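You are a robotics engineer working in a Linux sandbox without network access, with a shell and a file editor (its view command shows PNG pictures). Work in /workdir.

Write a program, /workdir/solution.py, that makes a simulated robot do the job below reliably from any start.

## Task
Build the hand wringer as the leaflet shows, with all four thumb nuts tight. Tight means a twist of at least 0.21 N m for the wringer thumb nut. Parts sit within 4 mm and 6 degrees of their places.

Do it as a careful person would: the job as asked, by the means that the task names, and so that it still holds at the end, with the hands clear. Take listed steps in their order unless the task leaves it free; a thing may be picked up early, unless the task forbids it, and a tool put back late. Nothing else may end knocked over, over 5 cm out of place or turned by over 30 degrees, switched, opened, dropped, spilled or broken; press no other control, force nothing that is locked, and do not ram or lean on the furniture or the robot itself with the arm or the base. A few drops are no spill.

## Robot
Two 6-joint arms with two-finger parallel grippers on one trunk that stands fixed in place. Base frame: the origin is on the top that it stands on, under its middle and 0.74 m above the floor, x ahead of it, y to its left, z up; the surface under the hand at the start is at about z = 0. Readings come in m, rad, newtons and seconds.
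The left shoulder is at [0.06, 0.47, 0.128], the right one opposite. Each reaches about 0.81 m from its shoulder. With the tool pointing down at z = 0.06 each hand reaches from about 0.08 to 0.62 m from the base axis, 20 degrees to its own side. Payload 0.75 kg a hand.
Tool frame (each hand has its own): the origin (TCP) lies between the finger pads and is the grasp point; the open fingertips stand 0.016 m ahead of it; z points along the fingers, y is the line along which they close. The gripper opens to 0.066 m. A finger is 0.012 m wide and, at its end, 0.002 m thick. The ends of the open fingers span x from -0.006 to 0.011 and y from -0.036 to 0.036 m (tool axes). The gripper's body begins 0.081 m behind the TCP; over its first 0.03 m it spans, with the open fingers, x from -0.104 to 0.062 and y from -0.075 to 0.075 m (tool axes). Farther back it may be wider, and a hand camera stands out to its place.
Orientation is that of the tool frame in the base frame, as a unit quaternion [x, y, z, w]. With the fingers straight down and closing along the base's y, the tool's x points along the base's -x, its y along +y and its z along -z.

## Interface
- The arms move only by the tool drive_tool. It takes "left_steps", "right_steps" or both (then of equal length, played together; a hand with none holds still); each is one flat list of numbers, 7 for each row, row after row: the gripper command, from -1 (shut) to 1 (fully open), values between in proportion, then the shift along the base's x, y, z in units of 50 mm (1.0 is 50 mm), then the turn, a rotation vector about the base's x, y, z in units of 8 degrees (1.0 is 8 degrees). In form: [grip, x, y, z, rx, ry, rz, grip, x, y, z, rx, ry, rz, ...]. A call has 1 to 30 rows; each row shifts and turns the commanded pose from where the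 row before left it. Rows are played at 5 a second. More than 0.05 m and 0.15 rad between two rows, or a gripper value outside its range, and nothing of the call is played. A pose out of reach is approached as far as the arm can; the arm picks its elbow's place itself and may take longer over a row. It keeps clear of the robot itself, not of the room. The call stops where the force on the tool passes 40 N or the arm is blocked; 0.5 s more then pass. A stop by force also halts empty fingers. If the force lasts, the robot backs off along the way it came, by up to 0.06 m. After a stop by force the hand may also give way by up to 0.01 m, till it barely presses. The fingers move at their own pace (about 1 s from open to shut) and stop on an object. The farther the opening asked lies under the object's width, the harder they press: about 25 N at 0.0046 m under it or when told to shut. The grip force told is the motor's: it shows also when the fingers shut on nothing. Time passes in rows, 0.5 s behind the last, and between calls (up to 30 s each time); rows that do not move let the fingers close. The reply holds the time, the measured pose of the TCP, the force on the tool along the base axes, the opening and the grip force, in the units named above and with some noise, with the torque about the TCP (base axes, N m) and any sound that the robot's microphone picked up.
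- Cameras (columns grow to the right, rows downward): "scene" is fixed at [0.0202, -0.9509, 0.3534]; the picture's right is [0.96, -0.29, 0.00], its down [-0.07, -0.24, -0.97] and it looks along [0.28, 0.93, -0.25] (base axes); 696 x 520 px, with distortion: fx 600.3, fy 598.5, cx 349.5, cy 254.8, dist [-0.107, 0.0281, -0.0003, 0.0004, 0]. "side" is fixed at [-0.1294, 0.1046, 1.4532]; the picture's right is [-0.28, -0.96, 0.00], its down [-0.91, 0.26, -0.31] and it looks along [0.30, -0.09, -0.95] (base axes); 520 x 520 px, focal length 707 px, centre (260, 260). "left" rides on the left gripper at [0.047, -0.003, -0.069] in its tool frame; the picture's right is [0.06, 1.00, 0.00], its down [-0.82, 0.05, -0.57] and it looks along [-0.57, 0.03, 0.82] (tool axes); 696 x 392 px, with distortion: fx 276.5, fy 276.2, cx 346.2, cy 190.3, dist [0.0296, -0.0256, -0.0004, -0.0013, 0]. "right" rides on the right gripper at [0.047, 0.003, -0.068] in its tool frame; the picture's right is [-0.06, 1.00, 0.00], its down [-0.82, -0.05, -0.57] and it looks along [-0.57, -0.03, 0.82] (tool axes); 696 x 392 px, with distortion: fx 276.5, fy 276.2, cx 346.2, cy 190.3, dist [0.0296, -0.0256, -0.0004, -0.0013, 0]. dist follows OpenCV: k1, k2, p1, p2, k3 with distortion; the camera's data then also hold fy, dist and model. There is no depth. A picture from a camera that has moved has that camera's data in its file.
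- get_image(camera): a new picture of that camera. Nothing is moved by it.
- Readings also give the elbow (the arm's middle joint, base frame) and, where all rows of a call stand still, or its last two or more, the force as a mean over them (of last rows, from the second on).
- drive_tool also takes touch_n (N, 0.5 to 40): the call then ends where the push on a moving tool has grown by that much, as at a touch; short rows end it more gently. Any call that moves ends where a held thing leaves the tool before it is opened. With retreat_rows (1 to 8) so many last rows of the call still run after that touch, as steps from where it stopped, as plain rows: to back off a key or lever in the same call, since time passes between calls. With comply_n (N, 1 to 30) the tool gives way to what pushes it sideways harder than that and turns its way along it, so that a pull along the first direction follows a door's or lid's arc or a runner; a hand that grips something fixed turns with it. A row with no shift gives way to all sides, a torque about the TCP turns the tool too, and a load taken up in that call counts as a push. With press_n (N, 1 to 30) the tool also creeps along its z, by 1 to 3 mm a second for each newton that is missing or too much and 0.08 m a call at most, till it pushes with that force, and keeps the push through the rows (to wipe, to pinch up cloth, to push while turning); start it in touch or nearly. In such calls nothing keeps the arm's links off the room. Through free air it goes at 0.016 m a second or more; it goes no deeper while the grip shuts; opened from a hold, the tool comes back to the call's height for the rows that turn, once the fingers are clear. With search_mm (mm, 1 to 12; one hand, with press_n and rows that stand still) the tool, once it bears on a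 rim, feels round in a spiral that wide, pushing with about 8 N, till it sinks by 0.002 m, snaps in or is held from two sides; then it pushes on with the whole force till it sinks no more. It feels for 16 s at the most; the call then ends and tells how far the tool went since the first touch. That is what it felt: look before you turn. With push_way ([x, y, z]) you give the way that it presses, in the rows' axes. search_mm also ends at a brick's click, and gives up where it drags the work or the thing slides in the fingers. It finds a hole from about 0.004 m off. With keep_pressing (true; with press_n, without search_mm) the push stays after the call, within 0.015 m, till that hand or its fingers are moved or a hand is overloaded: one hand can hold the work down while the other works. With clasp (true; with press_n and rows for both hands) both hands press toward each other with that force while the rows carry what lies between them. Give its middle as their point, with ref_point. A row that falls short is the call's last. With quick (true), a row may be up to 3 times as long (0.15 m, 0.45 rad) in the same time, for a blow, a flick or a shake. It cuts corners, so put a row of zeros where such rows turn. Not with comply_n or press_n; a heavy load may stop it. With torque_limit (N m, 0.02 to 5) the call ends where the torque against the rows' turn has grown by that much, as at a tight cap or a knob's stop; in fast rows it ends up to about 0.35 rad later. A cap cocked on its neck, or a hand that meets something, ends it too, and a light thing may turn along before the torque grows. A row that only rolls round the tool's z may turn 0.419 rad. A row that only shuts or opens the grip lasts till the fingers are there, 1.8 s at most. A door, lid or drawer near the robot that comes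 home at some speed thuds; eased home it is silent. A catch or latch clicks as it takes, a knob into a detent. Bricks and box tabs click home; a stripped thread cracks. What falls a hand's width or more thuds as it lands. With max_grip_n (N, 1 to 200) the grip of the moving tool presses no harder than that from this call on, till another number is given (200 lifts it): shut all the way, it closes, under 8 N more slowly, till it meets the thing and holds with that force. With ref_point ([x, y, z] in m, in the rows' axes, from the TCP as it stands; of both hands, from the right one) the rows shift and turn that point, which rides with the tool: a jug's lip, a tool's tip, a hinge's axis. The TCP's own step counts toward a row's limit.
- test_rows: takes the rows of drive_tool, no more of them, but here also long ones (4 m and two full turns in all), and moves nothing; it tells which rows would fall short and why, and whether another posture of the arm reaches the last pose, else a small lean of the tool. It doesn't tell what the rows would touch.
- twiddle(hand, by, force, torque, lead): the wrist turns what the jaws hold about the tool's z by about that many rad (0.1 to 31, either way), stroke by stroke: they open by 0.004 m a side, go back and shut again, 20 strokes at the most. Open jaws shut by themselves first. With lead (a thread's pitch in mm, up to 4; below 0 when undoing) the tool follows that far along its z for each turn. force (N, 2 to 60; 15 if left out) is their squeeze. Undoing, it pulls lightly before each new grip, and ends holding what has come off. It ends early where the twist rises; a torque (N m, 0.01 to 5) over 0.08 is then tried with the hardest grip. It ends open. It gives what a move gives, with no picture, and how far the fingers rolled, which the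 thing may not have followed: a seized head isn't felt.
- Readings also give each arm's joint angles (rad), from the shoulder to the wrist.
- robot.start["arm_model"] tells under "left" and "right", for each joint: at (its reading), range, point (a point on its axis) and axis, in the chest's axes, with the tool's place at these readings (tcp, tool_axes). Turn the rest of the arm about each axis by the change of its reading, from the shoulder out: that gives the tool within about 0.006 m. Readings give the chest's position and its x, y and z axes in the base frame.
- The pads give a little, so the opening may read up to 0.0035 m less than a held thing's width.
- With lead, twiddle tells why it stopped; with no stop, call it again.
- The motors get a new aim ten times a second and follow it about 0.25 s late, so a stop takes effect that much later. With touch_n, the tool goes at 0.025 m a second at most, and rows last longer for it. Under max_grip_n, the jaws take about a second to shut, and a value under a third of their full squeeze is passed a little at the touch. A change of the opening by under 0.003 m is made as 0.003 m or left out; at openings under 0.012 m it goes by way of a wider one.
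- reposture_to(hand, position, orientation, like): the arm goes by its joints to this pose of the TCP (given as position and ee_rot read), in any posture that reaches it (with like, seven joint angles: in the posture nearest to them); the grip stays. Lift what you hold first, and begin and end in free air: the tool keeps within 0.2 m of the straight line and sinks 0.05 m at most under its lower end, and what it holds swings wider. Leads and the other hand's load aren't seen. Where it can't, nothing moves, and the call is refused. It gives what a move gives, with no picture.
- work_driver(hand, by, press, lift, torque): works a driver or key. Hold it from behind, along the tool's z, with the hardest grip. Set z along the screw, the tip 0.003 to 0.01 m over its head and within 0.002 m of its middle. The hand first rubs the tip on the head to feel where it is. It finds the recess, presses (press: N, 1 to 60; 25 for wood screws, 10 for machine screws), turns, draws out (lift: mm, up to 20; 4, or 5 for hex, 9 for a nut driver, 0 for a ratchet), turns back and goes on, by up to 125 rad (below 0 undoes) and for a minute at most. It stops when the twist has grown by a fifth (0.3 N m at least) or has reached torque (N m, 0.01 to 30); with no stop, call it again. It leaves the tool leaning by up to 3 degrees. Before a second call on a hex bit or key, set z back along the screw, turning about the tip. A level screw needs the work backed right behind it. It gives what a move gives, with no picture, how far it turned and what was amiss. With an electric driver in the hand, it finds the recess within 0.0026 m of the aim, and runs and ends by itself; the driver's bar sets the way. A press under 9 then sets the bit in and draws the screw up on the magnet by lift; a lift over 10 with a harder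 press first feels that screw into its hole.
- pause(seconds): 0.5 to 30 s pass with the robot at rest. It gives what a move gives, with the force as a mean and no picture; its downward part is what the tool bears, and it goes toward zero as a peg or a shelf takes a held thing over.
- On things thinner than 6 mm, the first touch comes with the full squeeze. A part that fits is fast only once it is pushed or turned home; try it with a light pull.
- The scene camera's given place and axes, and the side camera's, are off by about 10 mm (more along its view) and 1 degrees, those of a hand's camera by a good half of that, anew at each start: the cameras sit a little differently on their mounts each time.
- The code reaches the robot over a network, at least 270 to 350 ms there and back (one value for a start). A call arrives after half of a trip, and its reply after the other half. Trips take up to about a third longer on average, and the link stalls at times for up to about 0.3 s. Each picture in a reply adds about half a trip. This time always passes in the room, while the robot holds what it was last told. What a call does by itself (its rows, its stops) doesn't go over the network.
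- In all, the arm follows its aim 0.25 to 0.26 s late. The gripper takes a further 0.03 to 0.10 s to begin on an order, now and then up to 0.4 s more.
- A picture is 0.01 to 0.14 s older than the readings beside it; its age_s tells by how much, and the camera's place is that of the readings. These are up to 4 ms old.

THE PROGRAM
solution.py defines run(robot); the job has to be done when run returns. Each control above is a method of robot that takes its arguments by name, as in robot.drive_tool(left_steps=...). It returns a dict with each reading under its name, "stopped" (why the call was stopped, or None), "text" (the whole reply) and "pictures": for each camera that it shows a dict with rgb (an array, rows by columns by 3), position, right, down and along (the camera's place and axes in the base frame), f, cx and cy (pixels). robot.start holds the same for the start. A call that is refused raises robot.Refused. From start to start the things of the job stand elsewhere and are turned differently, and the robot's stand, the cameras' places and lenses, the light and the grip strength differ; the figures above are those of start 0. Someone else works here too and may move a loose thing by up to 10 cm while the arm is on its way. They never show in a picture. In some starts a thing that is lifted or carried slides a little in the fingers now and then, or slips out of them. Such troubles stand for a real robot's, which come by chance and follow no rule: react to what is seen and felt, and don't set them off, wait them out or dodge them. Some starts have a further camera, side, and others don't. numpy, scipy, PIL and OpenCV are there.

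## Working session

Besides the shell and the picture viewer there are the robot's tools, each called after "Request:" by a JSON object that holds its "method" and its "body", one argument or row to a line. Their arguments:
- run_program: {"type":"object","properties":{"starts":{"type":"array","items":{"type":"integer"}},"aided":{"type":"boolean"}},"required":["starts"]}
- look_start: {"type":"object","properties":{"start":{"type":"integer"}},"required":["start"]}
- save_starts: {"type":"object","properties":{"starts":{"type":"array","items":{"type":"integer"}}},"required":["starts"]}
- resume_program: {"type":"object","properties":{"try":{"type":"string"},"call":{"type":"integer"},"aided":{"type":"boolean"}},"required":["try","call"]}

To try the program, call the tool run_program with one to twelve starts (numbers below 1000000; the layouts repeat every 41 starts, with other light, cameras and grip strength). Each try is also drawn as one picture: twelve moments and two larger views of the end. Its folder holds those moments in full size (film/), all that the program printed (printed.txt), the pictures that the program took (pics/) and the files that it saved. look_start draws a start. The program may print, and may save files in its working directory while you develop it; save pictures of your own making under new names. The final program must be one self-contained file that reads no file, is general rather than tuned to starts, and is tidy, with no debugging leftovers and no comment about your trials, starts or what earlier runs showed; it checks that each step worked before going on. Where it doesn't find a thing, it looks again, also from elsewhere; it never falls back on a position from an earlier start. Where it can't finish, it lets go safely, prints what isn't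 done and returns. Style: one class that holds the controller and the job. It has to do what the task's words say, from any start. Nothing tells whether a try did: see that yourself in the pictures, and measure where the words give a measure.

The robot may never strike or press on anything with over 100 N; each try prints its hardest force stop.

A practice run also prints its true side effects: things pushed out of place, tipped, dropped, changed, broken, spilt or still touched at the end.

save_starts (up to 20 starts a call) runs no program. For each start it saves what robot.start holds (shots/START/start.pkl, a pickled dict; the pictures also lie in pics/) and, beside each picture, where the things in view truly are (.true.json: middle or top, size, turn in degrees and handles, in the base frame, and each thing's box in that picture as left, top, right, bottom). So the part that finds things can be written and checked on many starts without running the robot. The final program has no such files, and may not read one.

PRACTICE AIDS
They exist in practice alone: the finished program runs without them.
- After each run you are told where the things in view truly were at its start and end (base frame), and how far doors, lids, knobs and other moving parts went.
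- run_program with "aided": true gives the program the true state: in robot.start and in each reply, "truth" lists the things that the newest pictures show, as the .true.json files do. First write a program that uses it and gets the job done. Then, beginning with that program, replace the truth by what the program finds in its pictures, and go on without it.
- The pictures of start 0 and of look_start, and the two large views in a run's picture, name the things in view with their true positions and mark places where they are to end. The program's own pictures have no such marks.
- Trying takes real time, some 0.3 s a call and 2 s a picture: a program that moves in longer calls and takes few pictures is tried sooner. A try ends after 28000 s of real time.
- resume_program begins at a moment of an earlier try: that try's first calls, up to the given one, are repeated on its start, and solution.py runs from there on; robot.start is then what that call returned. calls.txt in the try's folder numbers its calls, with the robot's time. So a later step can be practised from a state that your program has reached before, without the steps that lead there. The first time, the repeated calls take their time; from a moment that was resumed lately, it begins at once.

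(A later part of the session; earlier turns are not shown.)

```bash
cd /workdir; wc -l src/*.py solution.py dev.py; cat solution.py; cat dev.py
```

```text
    86 src/a_geom.py
   134 src/b_shape.py
   161 src/c_pic.py
    70 src/d_arm.py
    41 src/e_fingers.py
    61 src/f_calib.py
    62 src/g_search.py
   144 src/h_parts.py
   102 src/i_room.py
   183 src/j_plan.py
   201 src/k_find.py
   563 src/y_job.py
    10 solution.py
   118 dev.py
  1936 total
import sys; sys.path.insert(0,'/workdir')
from dev import *
def run(robot):
    w=Dev(robot); w.stop_at_nut=1
    try:
        w.calibrate_hands(); w.save('cal'); w.survey(LEAFLET_ORDER)
        for kind in LEAFLET_ORDER[:-1]:
            for place in kind.places: w.install(kind,place)
        w.install(NUT,NUT.places[3])
    except Exception: log(traceback.format_exc())
"""dev helpers used from a throw-away solution.py"""
import vis
from vis import *
import time,os,copy,traceback
NAME={k.name:k for k in LEAFLET_ORDER}; NAME['wringer yoke']=YOKE; NAME['wringer thumb nut']=NUT
def log(*a): print(*a,file=open('log.txt','a'))
def mm(v): return (np.asarray(v)*1e3).round(1)
def st6(a,b):
    e=step_between(a,b); return '%s %s'%(mm(e[:3]),np.degrees(e[3:]).round(1))
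def loadall(f):
    f=open(f,'rb'); M=[]
    while True:
        try: M.append(pickle.load(f))
        except EOFError: return M
def mark(view,label,name,pose): pickle.dump((view.n,label,name,pose),open('fits.pkl','ab'))
_fh=vis.fit_held
def _fit_held(view,kind,tool,held,*a):
    f=_fh(view,kind,tool,held,*a); d=st6(held,aligned(kind,inverse(tool)@f.pose,held)) if gap_between(held,inverse(tool)@f.pose)[0]>5e-5 else 'same'
    log('  grip v%d%s %.2f share %.2f'%(view.n,view.arm.hand[0],f.support,f.share),d,tru(view,kind,f.pose))
    mark(view,'held %.2f'%f.support,kind.name,view.pose0@inverse(view.pose)@f.pose); return f
def tru(view,kind,P):
    T=[t for t in view.truth or [] if NAME.get(t['name']) is kind]
    if not T: return ''
    c=carry(P,(kind.shape.low+kind.shape.high)/2); t=min(T,key=lambda t:np.linalg.norm(np.array(t['centre'])-c)); return 'T%s t%d'%(mm(np.array(t['centre'])-c),t['tilt'])
vis.fit_held=_fit_held
class Dev(Wringer):
    n=0; calls=0; mats=None
    def read(self,reply):
        self.last=reply; return super().read(reply) if 'left_position' in reply else reply
    def follow(self,arm,path,trust=.5,**o):
        un=arm.is_unsure
        super().follow(arm,path,trust,**o)
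        e=step_between(linkage(arm,path[-1]).tool,arm.read)
        log('     %s t=%.0f #%d n%d err'%(arm.hand[0],self.last['t'],self.calls,len(path)),mm(e[:3]),mm(arm.joints-path[-1]),np.array(self.last[arm.hand+'_force']),'w%.1f'%(arm.width*1e3),'U'*un)
    def drive(self,arm,rows,**o):
        r=super().drive(arm,rows,**o); self.calls+=1
        if r['t']>self.until: raise RuntimeError('time up')
        t=r['text']; extra=[l for l in t.split('\n') if 'sound' in l.lower() or 'heard' in l.lower()]
        if r['stopped'] or extra: log('  !! #%d'%self.calls,r['stopped'],extra)
        return r
    def set_opening(self,arm,opening,**o):
        super().set_opening(arm,opening,**o); log('     %s open %.1f -> w%.1f f%.1f'%(arm.hand[0],opening*1e3,arm.width*1e3,self.last[arm.hand+'_finger_force']))
    def snap(self,arm):
        r=self.robot.get_image(camera=arm.hand); self.truth=r.get('truth'); pic=r['pictures'][arm.hand]
        view=make_view(pic); view.arm,view.joints=arm,joints_for(arm,view.pose@inverse(arm.stated))[0]; view.width=arm.width
        self.n+=1; self.calls+=1; view.n=self.n; log('     view',self.n); self.located(view); self.view=view; view.pose0=view.pose; view.truth=self.truth
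        pic=dict(pic); pic['rgb']=cv2.imencode('.jpg',pic['rgb'],[1,97,cv2.IMWRITE_JPEG_SAMPLING_FACTOR,cv2.IMWRITE_JPEG_SAMPLING_FACTOR_444])[1]
        pickle.dump(dict(pic=pic,hand=arm.hand,joints=view.joints,width=arm.width,pose=view.pose,tool=true_tool(arm,view.joints),truth=self.truth,station=self.station,mat=arm.mat,n=self.n,
              parts=[(p.kind.name,p.pose,p.is_fitted) for p in self.parts],held=arm.held and (arm.held.part.kind.name,arm.held.pose)),open('view%03d.pkl'%self.n,'wb'))
        return view
    def examine(self,view,part,reach):
        b=part.pose; ok=super().examine(view,part,reach)
        if reach or not ok or gap_between(b,part.pose)[0]>.004:
            f=rated(view,part.kind,fit_pose(view,part.shape,part.pose,firmness(.01,.01),covers_of(view,self.things(part),part.pose,radius_of(part.shape)),2))
            log('  examine v%d'%view.n,part.kind.name,ok,'%.2f'%f.rating,st6(b,part.pose)); mark(view,'exam %.2f %s'%(f.rating,ok),part.kind.name,part.pose)
        return ok
    def confirm(self,view,part):
        b=part.pose; ok=super().confirm(view,part)
        f=fit_pose(view,part.shape,part.pose,firmness(.01,.01),covers_of(view,self.things(part),part.pose,radius_of(part.shape)),2)
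        log('  confirm v%d'%view.n,part.kind.name,ok,'%.2f'%f.support,st6(b,part.pose)); mark(view,'conf %.2f %s'%(f.support,ok),part.kind.name,part.pose); return ok
    def collect(self,views,kind):
        n=len(self.parts); super().collect(views,kind)
        for p in self.parts[n:]: log(' found',p.kind.name,mm(p.pose[:3,3]),'up',p.pose[2,:3].round(2))
    def choose(self,parts,goals):
        t=time.process_time(); p=super().choose(parts,goals)
        if p.cost<np.inf: T=p.part.pose@p.grasp; log(' plan',p.part.kind.name,p.arm.hand,'cost %.2f'%p.cost,mm(p.part.pose[:3,3]),'up',p.part.pose[2,:3].round(2),'lean %.0f'%angle_between(T[:3,2],-Z),'w%.0f'%(p.width*1e3),'cpu %.1f'%(time.process_time()-t))
        return p
    def is_in_place(self,arm,part):
        ok=super().is_in_place(arm,part); v=self.view
        f=fit_pose(v,part.shape,part.pose,firmness((2,2,1.5),1),[Record(shape=STATION,pose=self.station)]+[e for e in self.fitted() if e is not part],5)
        log('  inplace v%d'%v.n,ok,'%.2f share %.2f'%(f.support,f.share),st6(part.pose,f.pose),tru(v,part.kind,part.pose)); mark(v,'inplace %.2f'%f.support,part.kind.name,v.pose0@inverse(v.pose)@f.pose)
        if not ok: log('NOTE notinplace')
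        return ok
    def move_aside(self,part): log('NOTE aside',part.kind.name.split()[0]); super().move_aside(part)
    def take_aim(self,arm,hover):
        s=super().take_aim(arm,hover); T=self.tool_for(arm,hover)
        log('  aim v%d'%self.n,st6(hover,s@inverse(self.station)@hover),'lean %.0f'%angle_between(T[:3,2],-Z),'off',mm(self.tool(arm)[:3,3]-T[:3,3])); mark(self.view,'aim','station',s); return s
    def lower(self,arm,station,target,height):
        if arm.held.part.kind is NUT and getattr(self,'stop_at_nut',0):
            pickle.dump((station,target,height),open('nut.pkl','wb')); self.save('entry'); raise RuntimeError('nut')
        log('  entry',st6(shifted(target,height*Z),self.tool(arm)@arm.held.pose))
        ok=super().lower(arm,station,target,height); log('  lowered',ok,st6(target,self.tool(arm)@arm.held.pose)); return ok
    def feel_about(self,arm,pose):
        b=st6(pose,self.tool(arm)@arm.held.pose); super().feel_about(arm,pose); log('  FEEL',b,'->',st6(pose,self.tool(arm)@arm.held.pose))
    def put_down(self,arm,target,way):
        log('  relay to',mm(target[:3,3]),'up',target[2,:3].round(2),'lean %.0f'%angle_between(self.tool_for(arm,target)[:3,2],-Z)); super().put_down(arm,target,way)
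    setbacks=0; limit=4; until=9999
    def note(self,e):
        log(' SETBACK',e); self.setbacks+=1
        if self.setbacks>=self.limit: raise RuntimeError('too many setbacks')
    def save(self,tag):
        d=dict(calls=self.calls,n=self.n,station=self.station,last_seen=self.last_seen,
               parts=[{**vars(p),'kind':p.kind.name,'shape':None} for p in self.parts],
               arms=[{**vars(a),'held':a.held and ([p is a.held.part for p in self.parts].index(True),a.held.pose,a.held.taken_at)} for a in self.arms])
        pickle.dump(d,open('state_%s.pkl'%tag,'wb')); log('STATE',tag,'call',self.calls,'t %.0f'%self.last.get('t',0),'cpu %.0f'%time.process_time())
    def install(self,kind,place):
        self.save('%s%d'%(kind.name.split()[0],sum(p.kind is kind and p.is_fitted for p in self.parts))); self.setbacks=0; super().install(kind,place)
def load_state(f,robot=None):
    d=pickle.load(open(f,'rb')); w=Dev.__new__(Dev); w.robot=robot; w.station=d['station']; w.last_seen=d['last_seen']; w.n=d['n']; w.calls=d['calls']; w.sightings=[]; w.last={}
    w.parts=[Record(**{**p,'kind':NAME[p['kind']],'shape':NAME[p['kind']].shape}) for p in d['parts']]
    w.arms=[Record(**a) for a in d['arms']]
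    for a in w.arms:
        if a.held: p=w.parts[a.held[0]]; a.held=Record(part=p,shape=p.shape,pose=a.held[1],taken_at=a.held[2])
    return w
def loadview(f):
    d=pickle.load(open(f,'rb'))
    if d['pic']['rgb'].ndim<3: d['pic']['rgb']=cv2.imdecode(d['pic']['rgb'],1)
    v=make_view(d['pic']); v.pose=d['pose']; mask_fingers(v,d['tool'],d['width']); v.__dict__.update({k:d[k] for k in d if k not in('pic',)}); v.file=f
    v.arm=Record(hand=v.hand,mat=d.get('mat')); return v
def world_at(run,n,state=None):
    """a Dev as it stood at view n"""
    run=run if 'start' in run else run.replace('_','_start')
    v=loadview(f'/workdir/runs/{run}/view{n:03d}.pkl'); w=load_state(f'/workdir/runs/{run}/state_cal.pkl')
    w.parts=[Record(kind=NAME[k],shape=NAME[k].shape,pose=P,is_fitted=f) for k,P,f in v.parts]
    A=w.arms[v.hand=='right']; A.joints=v.joints; A.width=v.width; v.arm=A; w.located(v)
    if v.held:
        k=NAME[v.held[0]]; p=min(w.loose(k),key=lambda p:np.linalg.norm(p.pose[:3,3]-v.tool[:3,3])); A.held=Record(part=p,shape=p.shape,pose=v.held[1])
    return w,A,v
```

```bash
cd /workdir; sed -n 1,420p src/y_job.py
```

```text
# ---------------------------------------------------------------- the job

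FRICTION = np.array([5, 2, 7, 2.3, 2, 4.5]) * 1e-3
LOAD_FRICTION = np.array([0, 1.7, 0, 0, 0, 0]) * 1e-3
SAG = np.array([0, 3, 3, 12, 12, 0]) * 1e-3
FREE_PACE, CARRY_PACE, NEAR_PACE, TOUCH_PACE = 36 * MM, 24 * MM, 10 * MM, 3 * MM
SURVEY_SPOTS = [(-0.14, 0.29), (0.02, 0.29), (-0.2, 0.08), (-0.14, 0.42), (-0.24, -0.08), (-0.1, -0.12), (0.03, -0.25), (-0.11, -0.28),
                (-0.25, -0.25), (-0.2, -0.42), (-0.06, -0.45), (0.07, -0.42)]
SEARCH_ORDER = (DRIVE_ROLLER, PRESSURE_ROLLER, YOKE, PAN, BUFFER, NUT, SHORT_BLOCK, TALL_BLOCK)
RELAY_COST, LEAST_SUPPORT, NUT_LEAN = 2.5, 0.25, 20


class Replay:
    def __init__(self, source):
        self.source, self.seen = source, []

    def __iter__(self):
        yield from list(self.seen)
        for each in self.source:
            self.seen.append(each)
            yield each


class Setback(Exception):
    """A step did not work out and has to be done again."""


class Wringer:
    def __init__(self, robot):
        self.robot = robot
        self.arms = [make_arm(robot.start, hand) for hand in ('left', 'right')]
        self.station, self.sightings, self.parts, self.last_seen = None, [], [], {}
        self.read(robot.start)
        for arm in self.arms:
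            arm.window = make_view(robot.start['pictures'][arm.hand])
            arm.stated = inverse(arm.read) @ arm.window.pose
            self.set_mount(arm, arm.stated)
            arm.errors, arm.drag, arm.held, arm.opening = np.zeros(18), np.zeros(6), None, FULL_OPENING
            arm.mat = np.array([0.1, 0.2, 5.0])
            arm.command, arm.is_unsure = self.command_for(arm, arm.joints), True
            arm.home = joints_for(arm, frame((0.26, 0.43 * arm.side, 0.3), np.diag([-1.0, 1, -1])))[0]

    # ------------------------------------------------------------ driving the arms

    def read(self, reply):
        for arm in self.arms:
            arm.read = frame(reply[arm.hand + '_position'], Rotation.from_quat(reply[arm.hand + '_ee_rot']).as_matrix())
            arm.joints, arm.width = joints_for(arm, arm.read)[0], reply[arm.hand + '_width']
        return reply

    @staticmethod
    def command_for(arm, joints):
        """The pose to command so that the soft joints come to rest at these angles, given the way they last moved."""
        torques = gravity_torques(arm, joints, arm.held.part.kind.mass if arm.held else 0)
        return linkage(arm, joints + arm.drag * (FRICTION + LOAD_FRICTION * abs(torques)) - SAG * torques).tool

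    def drive(self, arm, rows, **options):
        grip = 2 * min(arm.opening / FULL_OPENING, 1) - 1
        steps = [float(value) for row in rows for value in (grip, *row[:3] / 0.05, *np.degrees(row[3:]) / 8)]
        return self.read(self.robot.drive_tool(**{arm.hand + '_steps': steps}, **options))

    def follow(self, arm, path, trust=0.5, **options):
        """Drives along joint angles, a row each. What is then missing corrects the belief about the command by trust."""
        rows, before = [], arm.joints
        for joints in path:
            arm.drag, before = np.clip(arm.drag + (joints - before) / 0.002, -1, 1), joints
            aim = self.command_for(arm, joints)
            step, arm.command = step_between(arm.command, aim), aim
            count = int(max(np.linalg.norm(step[:3]) / 0.048, np.linalg.norm(step[3:]) / 0.14)) + 1
            rows += [step / count] * count
        rows.append(np.zeros(6))
        for first in range(0, len(rows), 30):
            reply = self.drive(arm, rows[first:first + 30], **options)
            if reply['stopped']:
                arm.command, arm.is_unsure = self.command_for(arm, arm.joints), True
                raise Setback(f'the {arm.hand} arm was stopped: {reply["stopped"]}')
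        if trust:
            missing = step_between(arm.command, self.command_for(arm, arm.joints))
            arm.command, arm.is_unsure = nudged(arm.command, missing * (1 if arm.is_unsure else trust)), False

    def tool(self, arm):
        return true_tool(arm, arm.joints)

    def glide(self, arm, poses, pace=NEAR_PACE, trust=0.5, **options):
        """Moves the tool along straight lines through one or more poses."""
        corners = [self.tool(arm), *np.reshape(poses, (-1, 4, 4))]
        path, spare = readings_for(arm, np.concatenate([line_between(a, b, pace) for a, b in zip(corners, corners[1:])]))
        if spare.min() < -0.1 or abs(np.diff(np.r_[[arm.joints], path], axis=0)).max() > 0.8:
            raise Setback(f'a straight way is out of the {arm.hand} arm\'s reach')
        self.follow(arm, path, trust, **options)

    def settle(self, arm, pose, run_up, tolerance=0.5 * MM):
        """Brings the tool exactly to a pose: by the same short run of all joints, till friction is allowed for."""
        target = readings_for(arm, pose)[0]
        run = target - readings_for(arm, shifted(pose, run_up))[0]
        start = target - np.where(run < 0, -1, 1) * np.maximum(abs(run), 0.007)
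        for _ in range(4):
            self.follow(arm, [*joint_line(arm, arm.joints, start, NEAR_PACE), start,
                              *joint_line(arm, start, target, 5 * MM)], trust=0.9)
            missing = step_between(self.tool(arm), pose)
            if np.linalg.norm(missing[:2]) < tolerance and np.linalg.norm(missing[2:] * (1, 0.2, 0.2, 0.2)) < 2 * MM:
                break

    def things(self, *left_out):
        """All that is known to stand on the table."""
        things = [Record(shape=ROBOT_FEET, pose=frame())]
        if self.station is None:
            return things + [Record(shape=UNSEEN_CLUTTER, pose=frame())]
        things += [Record(shape=shape, pose=self.station @ pose)
                   for shape, pose in ((STATION, frame()), (FIXTURES, frame()), (LEAFLET, LEAFLET_POSE))]
        left_out += tuple(arm.held.part for arm in self.arms if arm.held)
        return things + [each for each in self.parts if all(each is not other for other in left_out)]

    def room(self, *extra):
        """What the hands have to keep clear of."""
        return make_room([*self.things(), Record(shape=WALLS, pose=frame()), *extra],
                         frame() if self.station is None else self.station)

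    def other(self, arm):
        return self.arms[arm is self.arms[0]]

    def travel(self, arm, goals):
        """Moves through free air to the first of some sets of joint angles that there is a way to."""
        room = self.room(*arm_bodies(self.other(arm), self.other(arm).joints))
        for margin, goal in product((AMPLE, 6 * MM), goals):
            route = find_route(room, arm, hand_bodies(max(arm.width, arm.opening), arm.held), arm.joints, goal, margin)
            if route is not None:
                path = [arm.joints] + [joints for start, end in zip([arm.joints] + route, route)
                                       for joints in joint_line(arm, start, end, CARRY_PACE if arm.held else FREE_PACE)]
                easing = [path[-1] + share * (path[-2:][0] - path[-1]) for share in (0.45, 0.15, 0)]
                return self.follow(arm, path[1:-1] + easing)
        raise Setback(f'there is no free way for the {arm.hand} arm')

    def travel_to(self, arm, pose):
        self.travel(arm, [readings_for(arm, pose)[0]])

    def make_way_for(self, arm):
        other = self.other(arm)
        if abs(other.joints - other.home)[:3].max() > 0.1:
            self.travel(other, [other.home])

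    def set_opening(self, arm, opening, **options):
        arm.opening = opening
        self.drive(arm, [np.zeros(6)] * 2, **options)

    # ------------------------------------------------------------ looking

    def snap(self, arm):
        view = make_view(self.robot.get_image(camera=arm.hand)['pictures'][arm.hand])
        view.arm, view.joints = arm, joints_for(arm, view.pose @ inverse(arm.stated))[0]
        view.width = arm.width
        return self.located(view)

    @staticmethod
    def located(view):
        """The view, with its camera where the arm's calibration puts it and without the fingers."""
        tool = true_tool(view.arm, view.joints)
        view.pose = tool @ camera_mount(view.arm, view.arm.errors)
        mask_fingers(view, tool, view.width)
        return view

    @staticmethod
    def set_mount(arm, mount):
        """Notes where the camera sits on the tool, and with that its window between the open fingers."""
        arm.mount = arm.window.pose = mount
        mask_fingers(arm.window, frame(), FULL_OPENING)

    def look_at(self, arm, points, distance, direction=-Z):
        room, bodies = self.room(), hand_bodies(FULL_OPENING)
        self.travel(arm, islice((joints for joints in viewpoints(arm, points, distance, np.array(direction, float))
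                                 if clearance(room, bodies, true_tool(arm, joints)) >= AMPLE), 3))
        if arm.opening < FULL_OPENING:
            self.set_opening(arm, FULL_OPENING)
        return self.snap(arm)

    def find_station(self):
        arm = self.arms[1]
        self.make_way_for(arm)
        for x, y in product((0.4, 0.28), (0, -0.15, 0.15)):
            view = self.look_at(arm, patch_around((x, y, 0.05), 0.12), 0.36, (0, 0.5, -1))
            pose, score = search_station(view, frame((x, y, MAT_TOP)), 0.2)
            if score > 0.6:
                return pose
        raise Setback('the base of the wringer is nowhere to be seen')

    def calibrate_hands(self):
        """Finds the station, and from it how the hands and their cameras truly lie."""
        station, views = self.find_station(), []
        for arm in self.arms[::-1]:
            self.make_way_for(arm)
            own = [self.look_at(arm, carry(station, STATION.corners), distance, (ahead, -across * arm.side, -1))
                   for distance, ahead, across in ((0.28, 0, 0.4), (0.28, 0.7, 0.2), (0.42, 0.7, 1.1), (0.4, -0.1, 1.3),
                                                   (0.26, 0, 0.9))]
            self.set_mount(arm, find_camera_mount(own, arm.stated, FULL_OPENING))
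            views += own
        fits = [fit_station(view, search_station(self.located(view), station, 0.04)[0]) for view in views]
        for _ in range(3):
            best = {arm.hand: max(fit.support for view, fit in zip(views, fits) if view.arm is arm) for arm in self.arms}
            self.sightings = [make_sighting(view.arm, view, fit) for view, fit in zip(views, fits)
                              if fit.support > 0.85 * best[view.arm.hand]]
            station = calibrate(self.arms, self.sightings, station)
            fits = [fit_station(self.located(view), station) for view in views]
        self.station = station
        for arm in self.arms:
            arm.mat = mat_tints([view for view in views if view.arm is arm], station)
        self.last_seen = {kind.name: carry(station, kind.usual) for kind in LEAFLET_ORDER if kind.usual}

    # ------------------------------------------------------------ keeping track of the loose parts

    def loose(self, kind):
        return [part for part in self.parts if part.kind is kind and not part.is_fitted]

    def fitted(self):
        return [part for part in self.parts if part.is_fitted]

    def missing(self, kind):
        return len(kind.places) - sum(part.kind is kind for part in self.parts)

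    def forget(self, part):
        self.parts = [each for each in self.parts if each is not part]
        self.last_seen[part.kind.name] = grounded(self.station, part.shape, part.pose)[:3, 3]

    def examine(self, view, part, reach):
        """Finds a loose part again within reach of where it was; forgets it if it is not there."""
        things = self.things(part)
        covers = covers_of(view, things, part.pose, radius_of(part.shape))
        fit = fit_lying(view, part.kind, self.station, part.pose, covers, 8)
        if reach or fit.rating < SURE:
            rival = search_part(view, part.kind, self.station, part.pose[:3, 3], reach or 0.01, things)
            is_other = any(overlap(part.shape, rival.pose, each.pose) for each in self.loose(part.kind) if each is not part)
            fit = rival if rival.rating > fit.rating + 0.04 and not is_other else fit
        if fit.rating < DOUBTFUL - 0.05:
            self.forget(part)
            return False
        part.pose = aligned(part.kind, fit.pose, part.pose)
        return True

    def confirm(self, view, part):
        """Whether a view that shows only some of a large part bears out its pose."""
        covers = covers_of(view, self.things(part), part.pose, radius_of(part.shape))
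        fit = fit_pose(view, part.shape, part.pose, firmness(1.5, 0.5), covers, 8)
        return fit.support > LEAST_SUPPORT + 0.08 and gap_between(fit.pose, part.pose)[0] < 4 * MM

    def check_parts(self, view, besides=None):
        """Brings up to date those loose parts that a view shows well."""
        for part in self.parts:
            distance = np.linalg.norm(part.pose[:3, 3] - view.pose[:3, 3])
            if not part.is_fitted and part is not besides and distance < 0.3:
                covers = covers_of(view, self.things(part), part.pose, radius_of(part.shape))
                if visible_edges(view, part.shape, part.pose, covers).share > 0.9:
                    self.examine(view, part, 0)

    def survey(self, kinds):
        """Looks over the table, first where parts were last seen, till all parts of these kinds are known."""
        views = []
        for offset in ((0, 0), (-0.06, 0.07), (0.05, -0.06), (-0.06, -0.07)):
            spots = list(carry(self.station, [(x + offset[0], y + offset[1], 0.01) for x, y in SURVEY_SPOTS]))
            while spots:
                wanted = [kind for kind in SEARCH_ORDER if self.missing(kind) and any(kind is each for each in kinds)]
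                if not wanted:
                    return
                near = self.last_seen.get(wanted[0].name, spots[0])
                spots.sort(key=lambda spot: np.linalg.norm(spot - near) + 0.3 * (spot[1] * near[1] < 0))
                batch, spots = spots[:4], spots[4:]
                for spot in sorted(batch, key=lambda spot: -spot[1]):
                    arm = self.arms[int(spot[1] < self.station[1, 3])]
                    self.make_way_for(arm)
                    views = views[-7:] + [self.look_at(arm, patch_around(spot, 0.1), 0.29)]
                    if any(offset):
                        self.check_parts(views[-1])
                for kind in SEARCH_ORDER:
                    self.collect(views[-6:], kind)

    def collect(self, views, kind):
        """Adds the missing parts of a kind that the views show; a doubtful one gets a close look first."""
        if self.missing(kind):
            for fit in hunt(views, kind, self.station, self.things(), self.missing(kind), self.last_seen.get(kind.name)):
                part = Record(kind=kind, shape=kind.shape, pose=fit.pose, is_fitted=False)
                self.parts.append(part)
                if fit.rating < SURE:
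                    self.examine(self.look_closely(part), part, 0.015)

    def look_closely(self, part, arm=None):
        arm = arm or self.arms[int(part.pose[1, 3] < self.station[1, 3])]
        self.make_way_for(arm)
        return self.look_at(arm, carry(part.pose, part.shape.corners), 0.13 + radius_of(part.shape), (0.3, -0.2 * arm.side, -1))

    # ------------------------------------------------------------ moving the parts

    def goals_for(self, kind, place):
        """The part's place, then poses on the mat that lead to it in one and in two more moves."""
        room = self.room()
        goal = make_goal(self.station @ place @ kind.symmetries, kind.way_in @ self.station[:3, :3].T,
                         lean=NUT_LEAN if kind is NUT else 50, is_final=True)
        for _ in range(4):
            if len(goal.poses):
                yield goal
                goal = relay_goal(self.arms, room, kind, self.station, goal)

    def choose(self, parts, goals):
        """The best way to bring one of some parts to the nearest goal that any of them can get to."""
        room, best = self.room(), Record(cost=np.inf)
        for moves, goal in enumerate(goals):
            for part, arm in product(parts, self.arms):
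                plan = plan_transfer(arm, room, part, goal)
                plan.cost += RELAY_COST * moves
                best = min(best, plan, key=lambda each: each.cost)
            if best.cost < RELAY_COST * (moves + 2):
                break
        return best

    def pick(self, plan):
        arm, part, kind = plan.arm, plan.part, plan.part.kind
        self.make_way_for(arm)
        before = part.pose
        if kind.is_large and not self.examine(self.look_closely(part, arm), part, 0.02):
            raise Setback(f'the {kind.name} is no longer where it was')
        arm.opening = min(plan.width + 2 * PICK_GAP, FULL_OPENING)
        self.travel_to(arm, backed_off(part.pose @ plan.grasp, PICK_BACK))
        view = self.snap(arm)
        if not (self.confirm(view, part) if kind.is_large else self.examine(view, part, 0.02)):
            raise Setback(f'the {kind.name} is no longer where it was')
        self.check_parts(view, part)
        tool, (shift, turned) = part.pose @ plan.grasp, gap_between(before, part.pose)
        if shift > 12 * MM or turned > 15 or crowding(self.room(), tool, arm.opening, [], PICK_BACK / 2) == np.inf:
            raise Setback(f'the {kind.name} lies otherwise than it seemed')
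        self.settle(arm, backed_off(tool, 12 * MM), -14 * MM * tool[:3, 2], 1 * MM)
        self.glide(arm, tool, 4 * MM, trust=0)
        self.grip(arm, part, inverse(plan.grasp), plan.width)
        self.glide(arm, shifted(self.tool(arm), LIFT * Z))
        self.check_grip(arm, self.snap(arm), is_steady=kind.is_large)

    def grip(self, arm, part, meant, width):
        """Shuts the fingers on a part. They centre it and square it up; otherwise it stays as it lay."""
        lying = step_between(meant, inverse(self.tool(arm)) @ part.pose)
        self.set_opening(arm, 0, max_grip_n=part.kind.squeeze)
        arm.held = Record(part=part, shape=part.shape, pose=nudged(meant, lying * (1, 0, 1, 0, 1, 0)), taken_at=self.tool(arm))
        if not -5 * MM < arm.width - width < 3 * MM:
            raise Setback(f'the fingers did not close on the {part.kind.name} as they should')

    def check_grip(self, arm, view, covers=(), is_steady=True):
        """Measures how the part sits in the fingers; a large one shows its own hand's camera little but how it has swung."""
        held, kind, tool = arm.held, arm.held.part.kind, self.tool(arm)
        fit = fit_held(view, kind, tool, held.pose, covers, is_steady, not kind.is_large or view.arm is not arm)
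        if fit.support < LEAST_SUPPORT or arm.width < 1 * MM:
            raise Setback(f'the {kind.name} is not in the fingers as it should be')
        held.pose = aligned(kind, inverse(tool) @ fit.pose, held.pose)

    def deliver(self, arm, goals):
        """Brings the held part to the nearest goal that its grip allows; tells whether that was its place."""
        room, grasp = self.room(), Record(pose=inverse(arm.held.pose), width=arm.width + 2 * MM)
        best = (np.inf, None, None)
        for moves, goal in enumerate(goals):
            cost, index = make_approach(arm, room, goal, [grasp]).best_with(0)
            best = min(best, (cost + RELAY_COST * moves, goal, goal.poses[index]), key=lambda each: each[0])
            if best[0] < RELAY_COST * (moves + 2):
                break
        cost, goal, target = best
        if cost == np.inf:
            raise Setback(f'the {arm.held.part.kind.name} cannot be put anywhere with this grip')
        if goal.is_final:
            self.seat(arm, target, goal.way)
        else:
            self.put_down(arm, target, goal.way)
        return goal.is_final

    def tool_for(self, arm, pose):
        return pose @ inverse(arm.held.pose)

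    def let_go(self, arm, way=()):
        """Opens the fingers a little and draws the hand back, or out along a way; the part is noted where it was let go."""
        part, tool = arm.held.part, self.tool(arm)
        part.pose = tool @ arm.held.pose
        self.set_opening(arm, min(arm.width + 2 * PLACE_GAP + 2 * MM, FULL_OPENING), max_grip_n=200)
        arm.held = None
        self.glide(arm, [shifted(tool, offset) for offset in way[::-1]] or backed_off(tool, PLACE_BACK), 8 * MM)
        return part

    def put_down(self, arm, target, way):
        self.travel_to(arm, self.tool_for(arm, shifted(target, way[0])))
        self.check_grip(arm, self.snap(arm))
        self.settle(arm, self.tool_for(arm, shifted(target, 7 * MM * Z)), 14 * MM * Z, 2 * MM)
        self.glide(arm, self.tool_for(arm, shifted(target, -1 * MM * Z)), TOUCH_PACE, trust=0)
        part = self.let_go(arm)
        part.pose = grounded(self.station, part.shape, part.pose)
        if not self.examine(self.snap(arm), part, 0.01):
            raise Setback(f'the {part.kind.name} did not stay where it was put')

    def take_aim(self, arm, hover):
        """Holds the part near a pose, where the camera sees past it; the station's pose as it is seen from there."""
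        tool, room, bodies = self.tool_for(arm, hover), self.room(), hand_bodies(arm.width, arm.held)
        poses = [pose for pose in sighting_poses(arm, tool, self.station, self.fitted(), hover[:3, 3] - 0.02 * Z)
                 if readings_for(arm, pose)[1] > 0 and clearance(room, bodies, pose) > 8 * MM]
        self.travel(arm, [readings_for(arm, pose)[0] for pose in poses[:3] + [tool]])
        view = self.snap(arm)
        self.check_grip(arm, view)
        return fit_pose(view, STATION, self.station, firmness(2, 0.25), self.fitted() + placed_on(self.tool(arm), [arm.held]), 5).pose

    def post_watcher(self, arm, place, way):
        """Brings the other hand to where its camera sees the held part go into its place."""
        stages = [arm_bodies(arm, readings_for(arm, self.tool_for(arm, shifted(place, offset)))[0]) for offset in (0, *way)]
        *hand, part = stages[-1]
        other, room = self.other(arm), self.room(*(body for stage in stages for body in stage))
        self.travel(other, watching_joints(other, room, self.station, part, shifted(place, way[0]), self.fitted() + hand)[:4])
        self.set_opening(other, FULL_OPENING)

    def registered(self, view, station, covers):
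        """The view, with its camera moved so that the station shows at a given pose."""
        view.pose = station @ inverse(fit_pose(view, STATION, self.station, firmness(3, 0.4), covers, 5).pose) @ view.pose
        return view

    def watch(self, arm, station, is_steady=True):
        """Measures the grip on a part; a large one through the other hand's camera, against the station."""
        covers, (*hand, part) = [Record(shape=STATION, pose=station)], arm_bodies(arm, arm.joints)
        if arm.held.part.kind.is_large:
            view = self.registered(self.snap(self.other(arm)), station, [part, *hand, *self.fitted()])
            self.check_grip(arm, view, covers + hand + self.fitted(), is_steady)
        else:
            self.check_grip(arm, self.snap(arm), covers)
```

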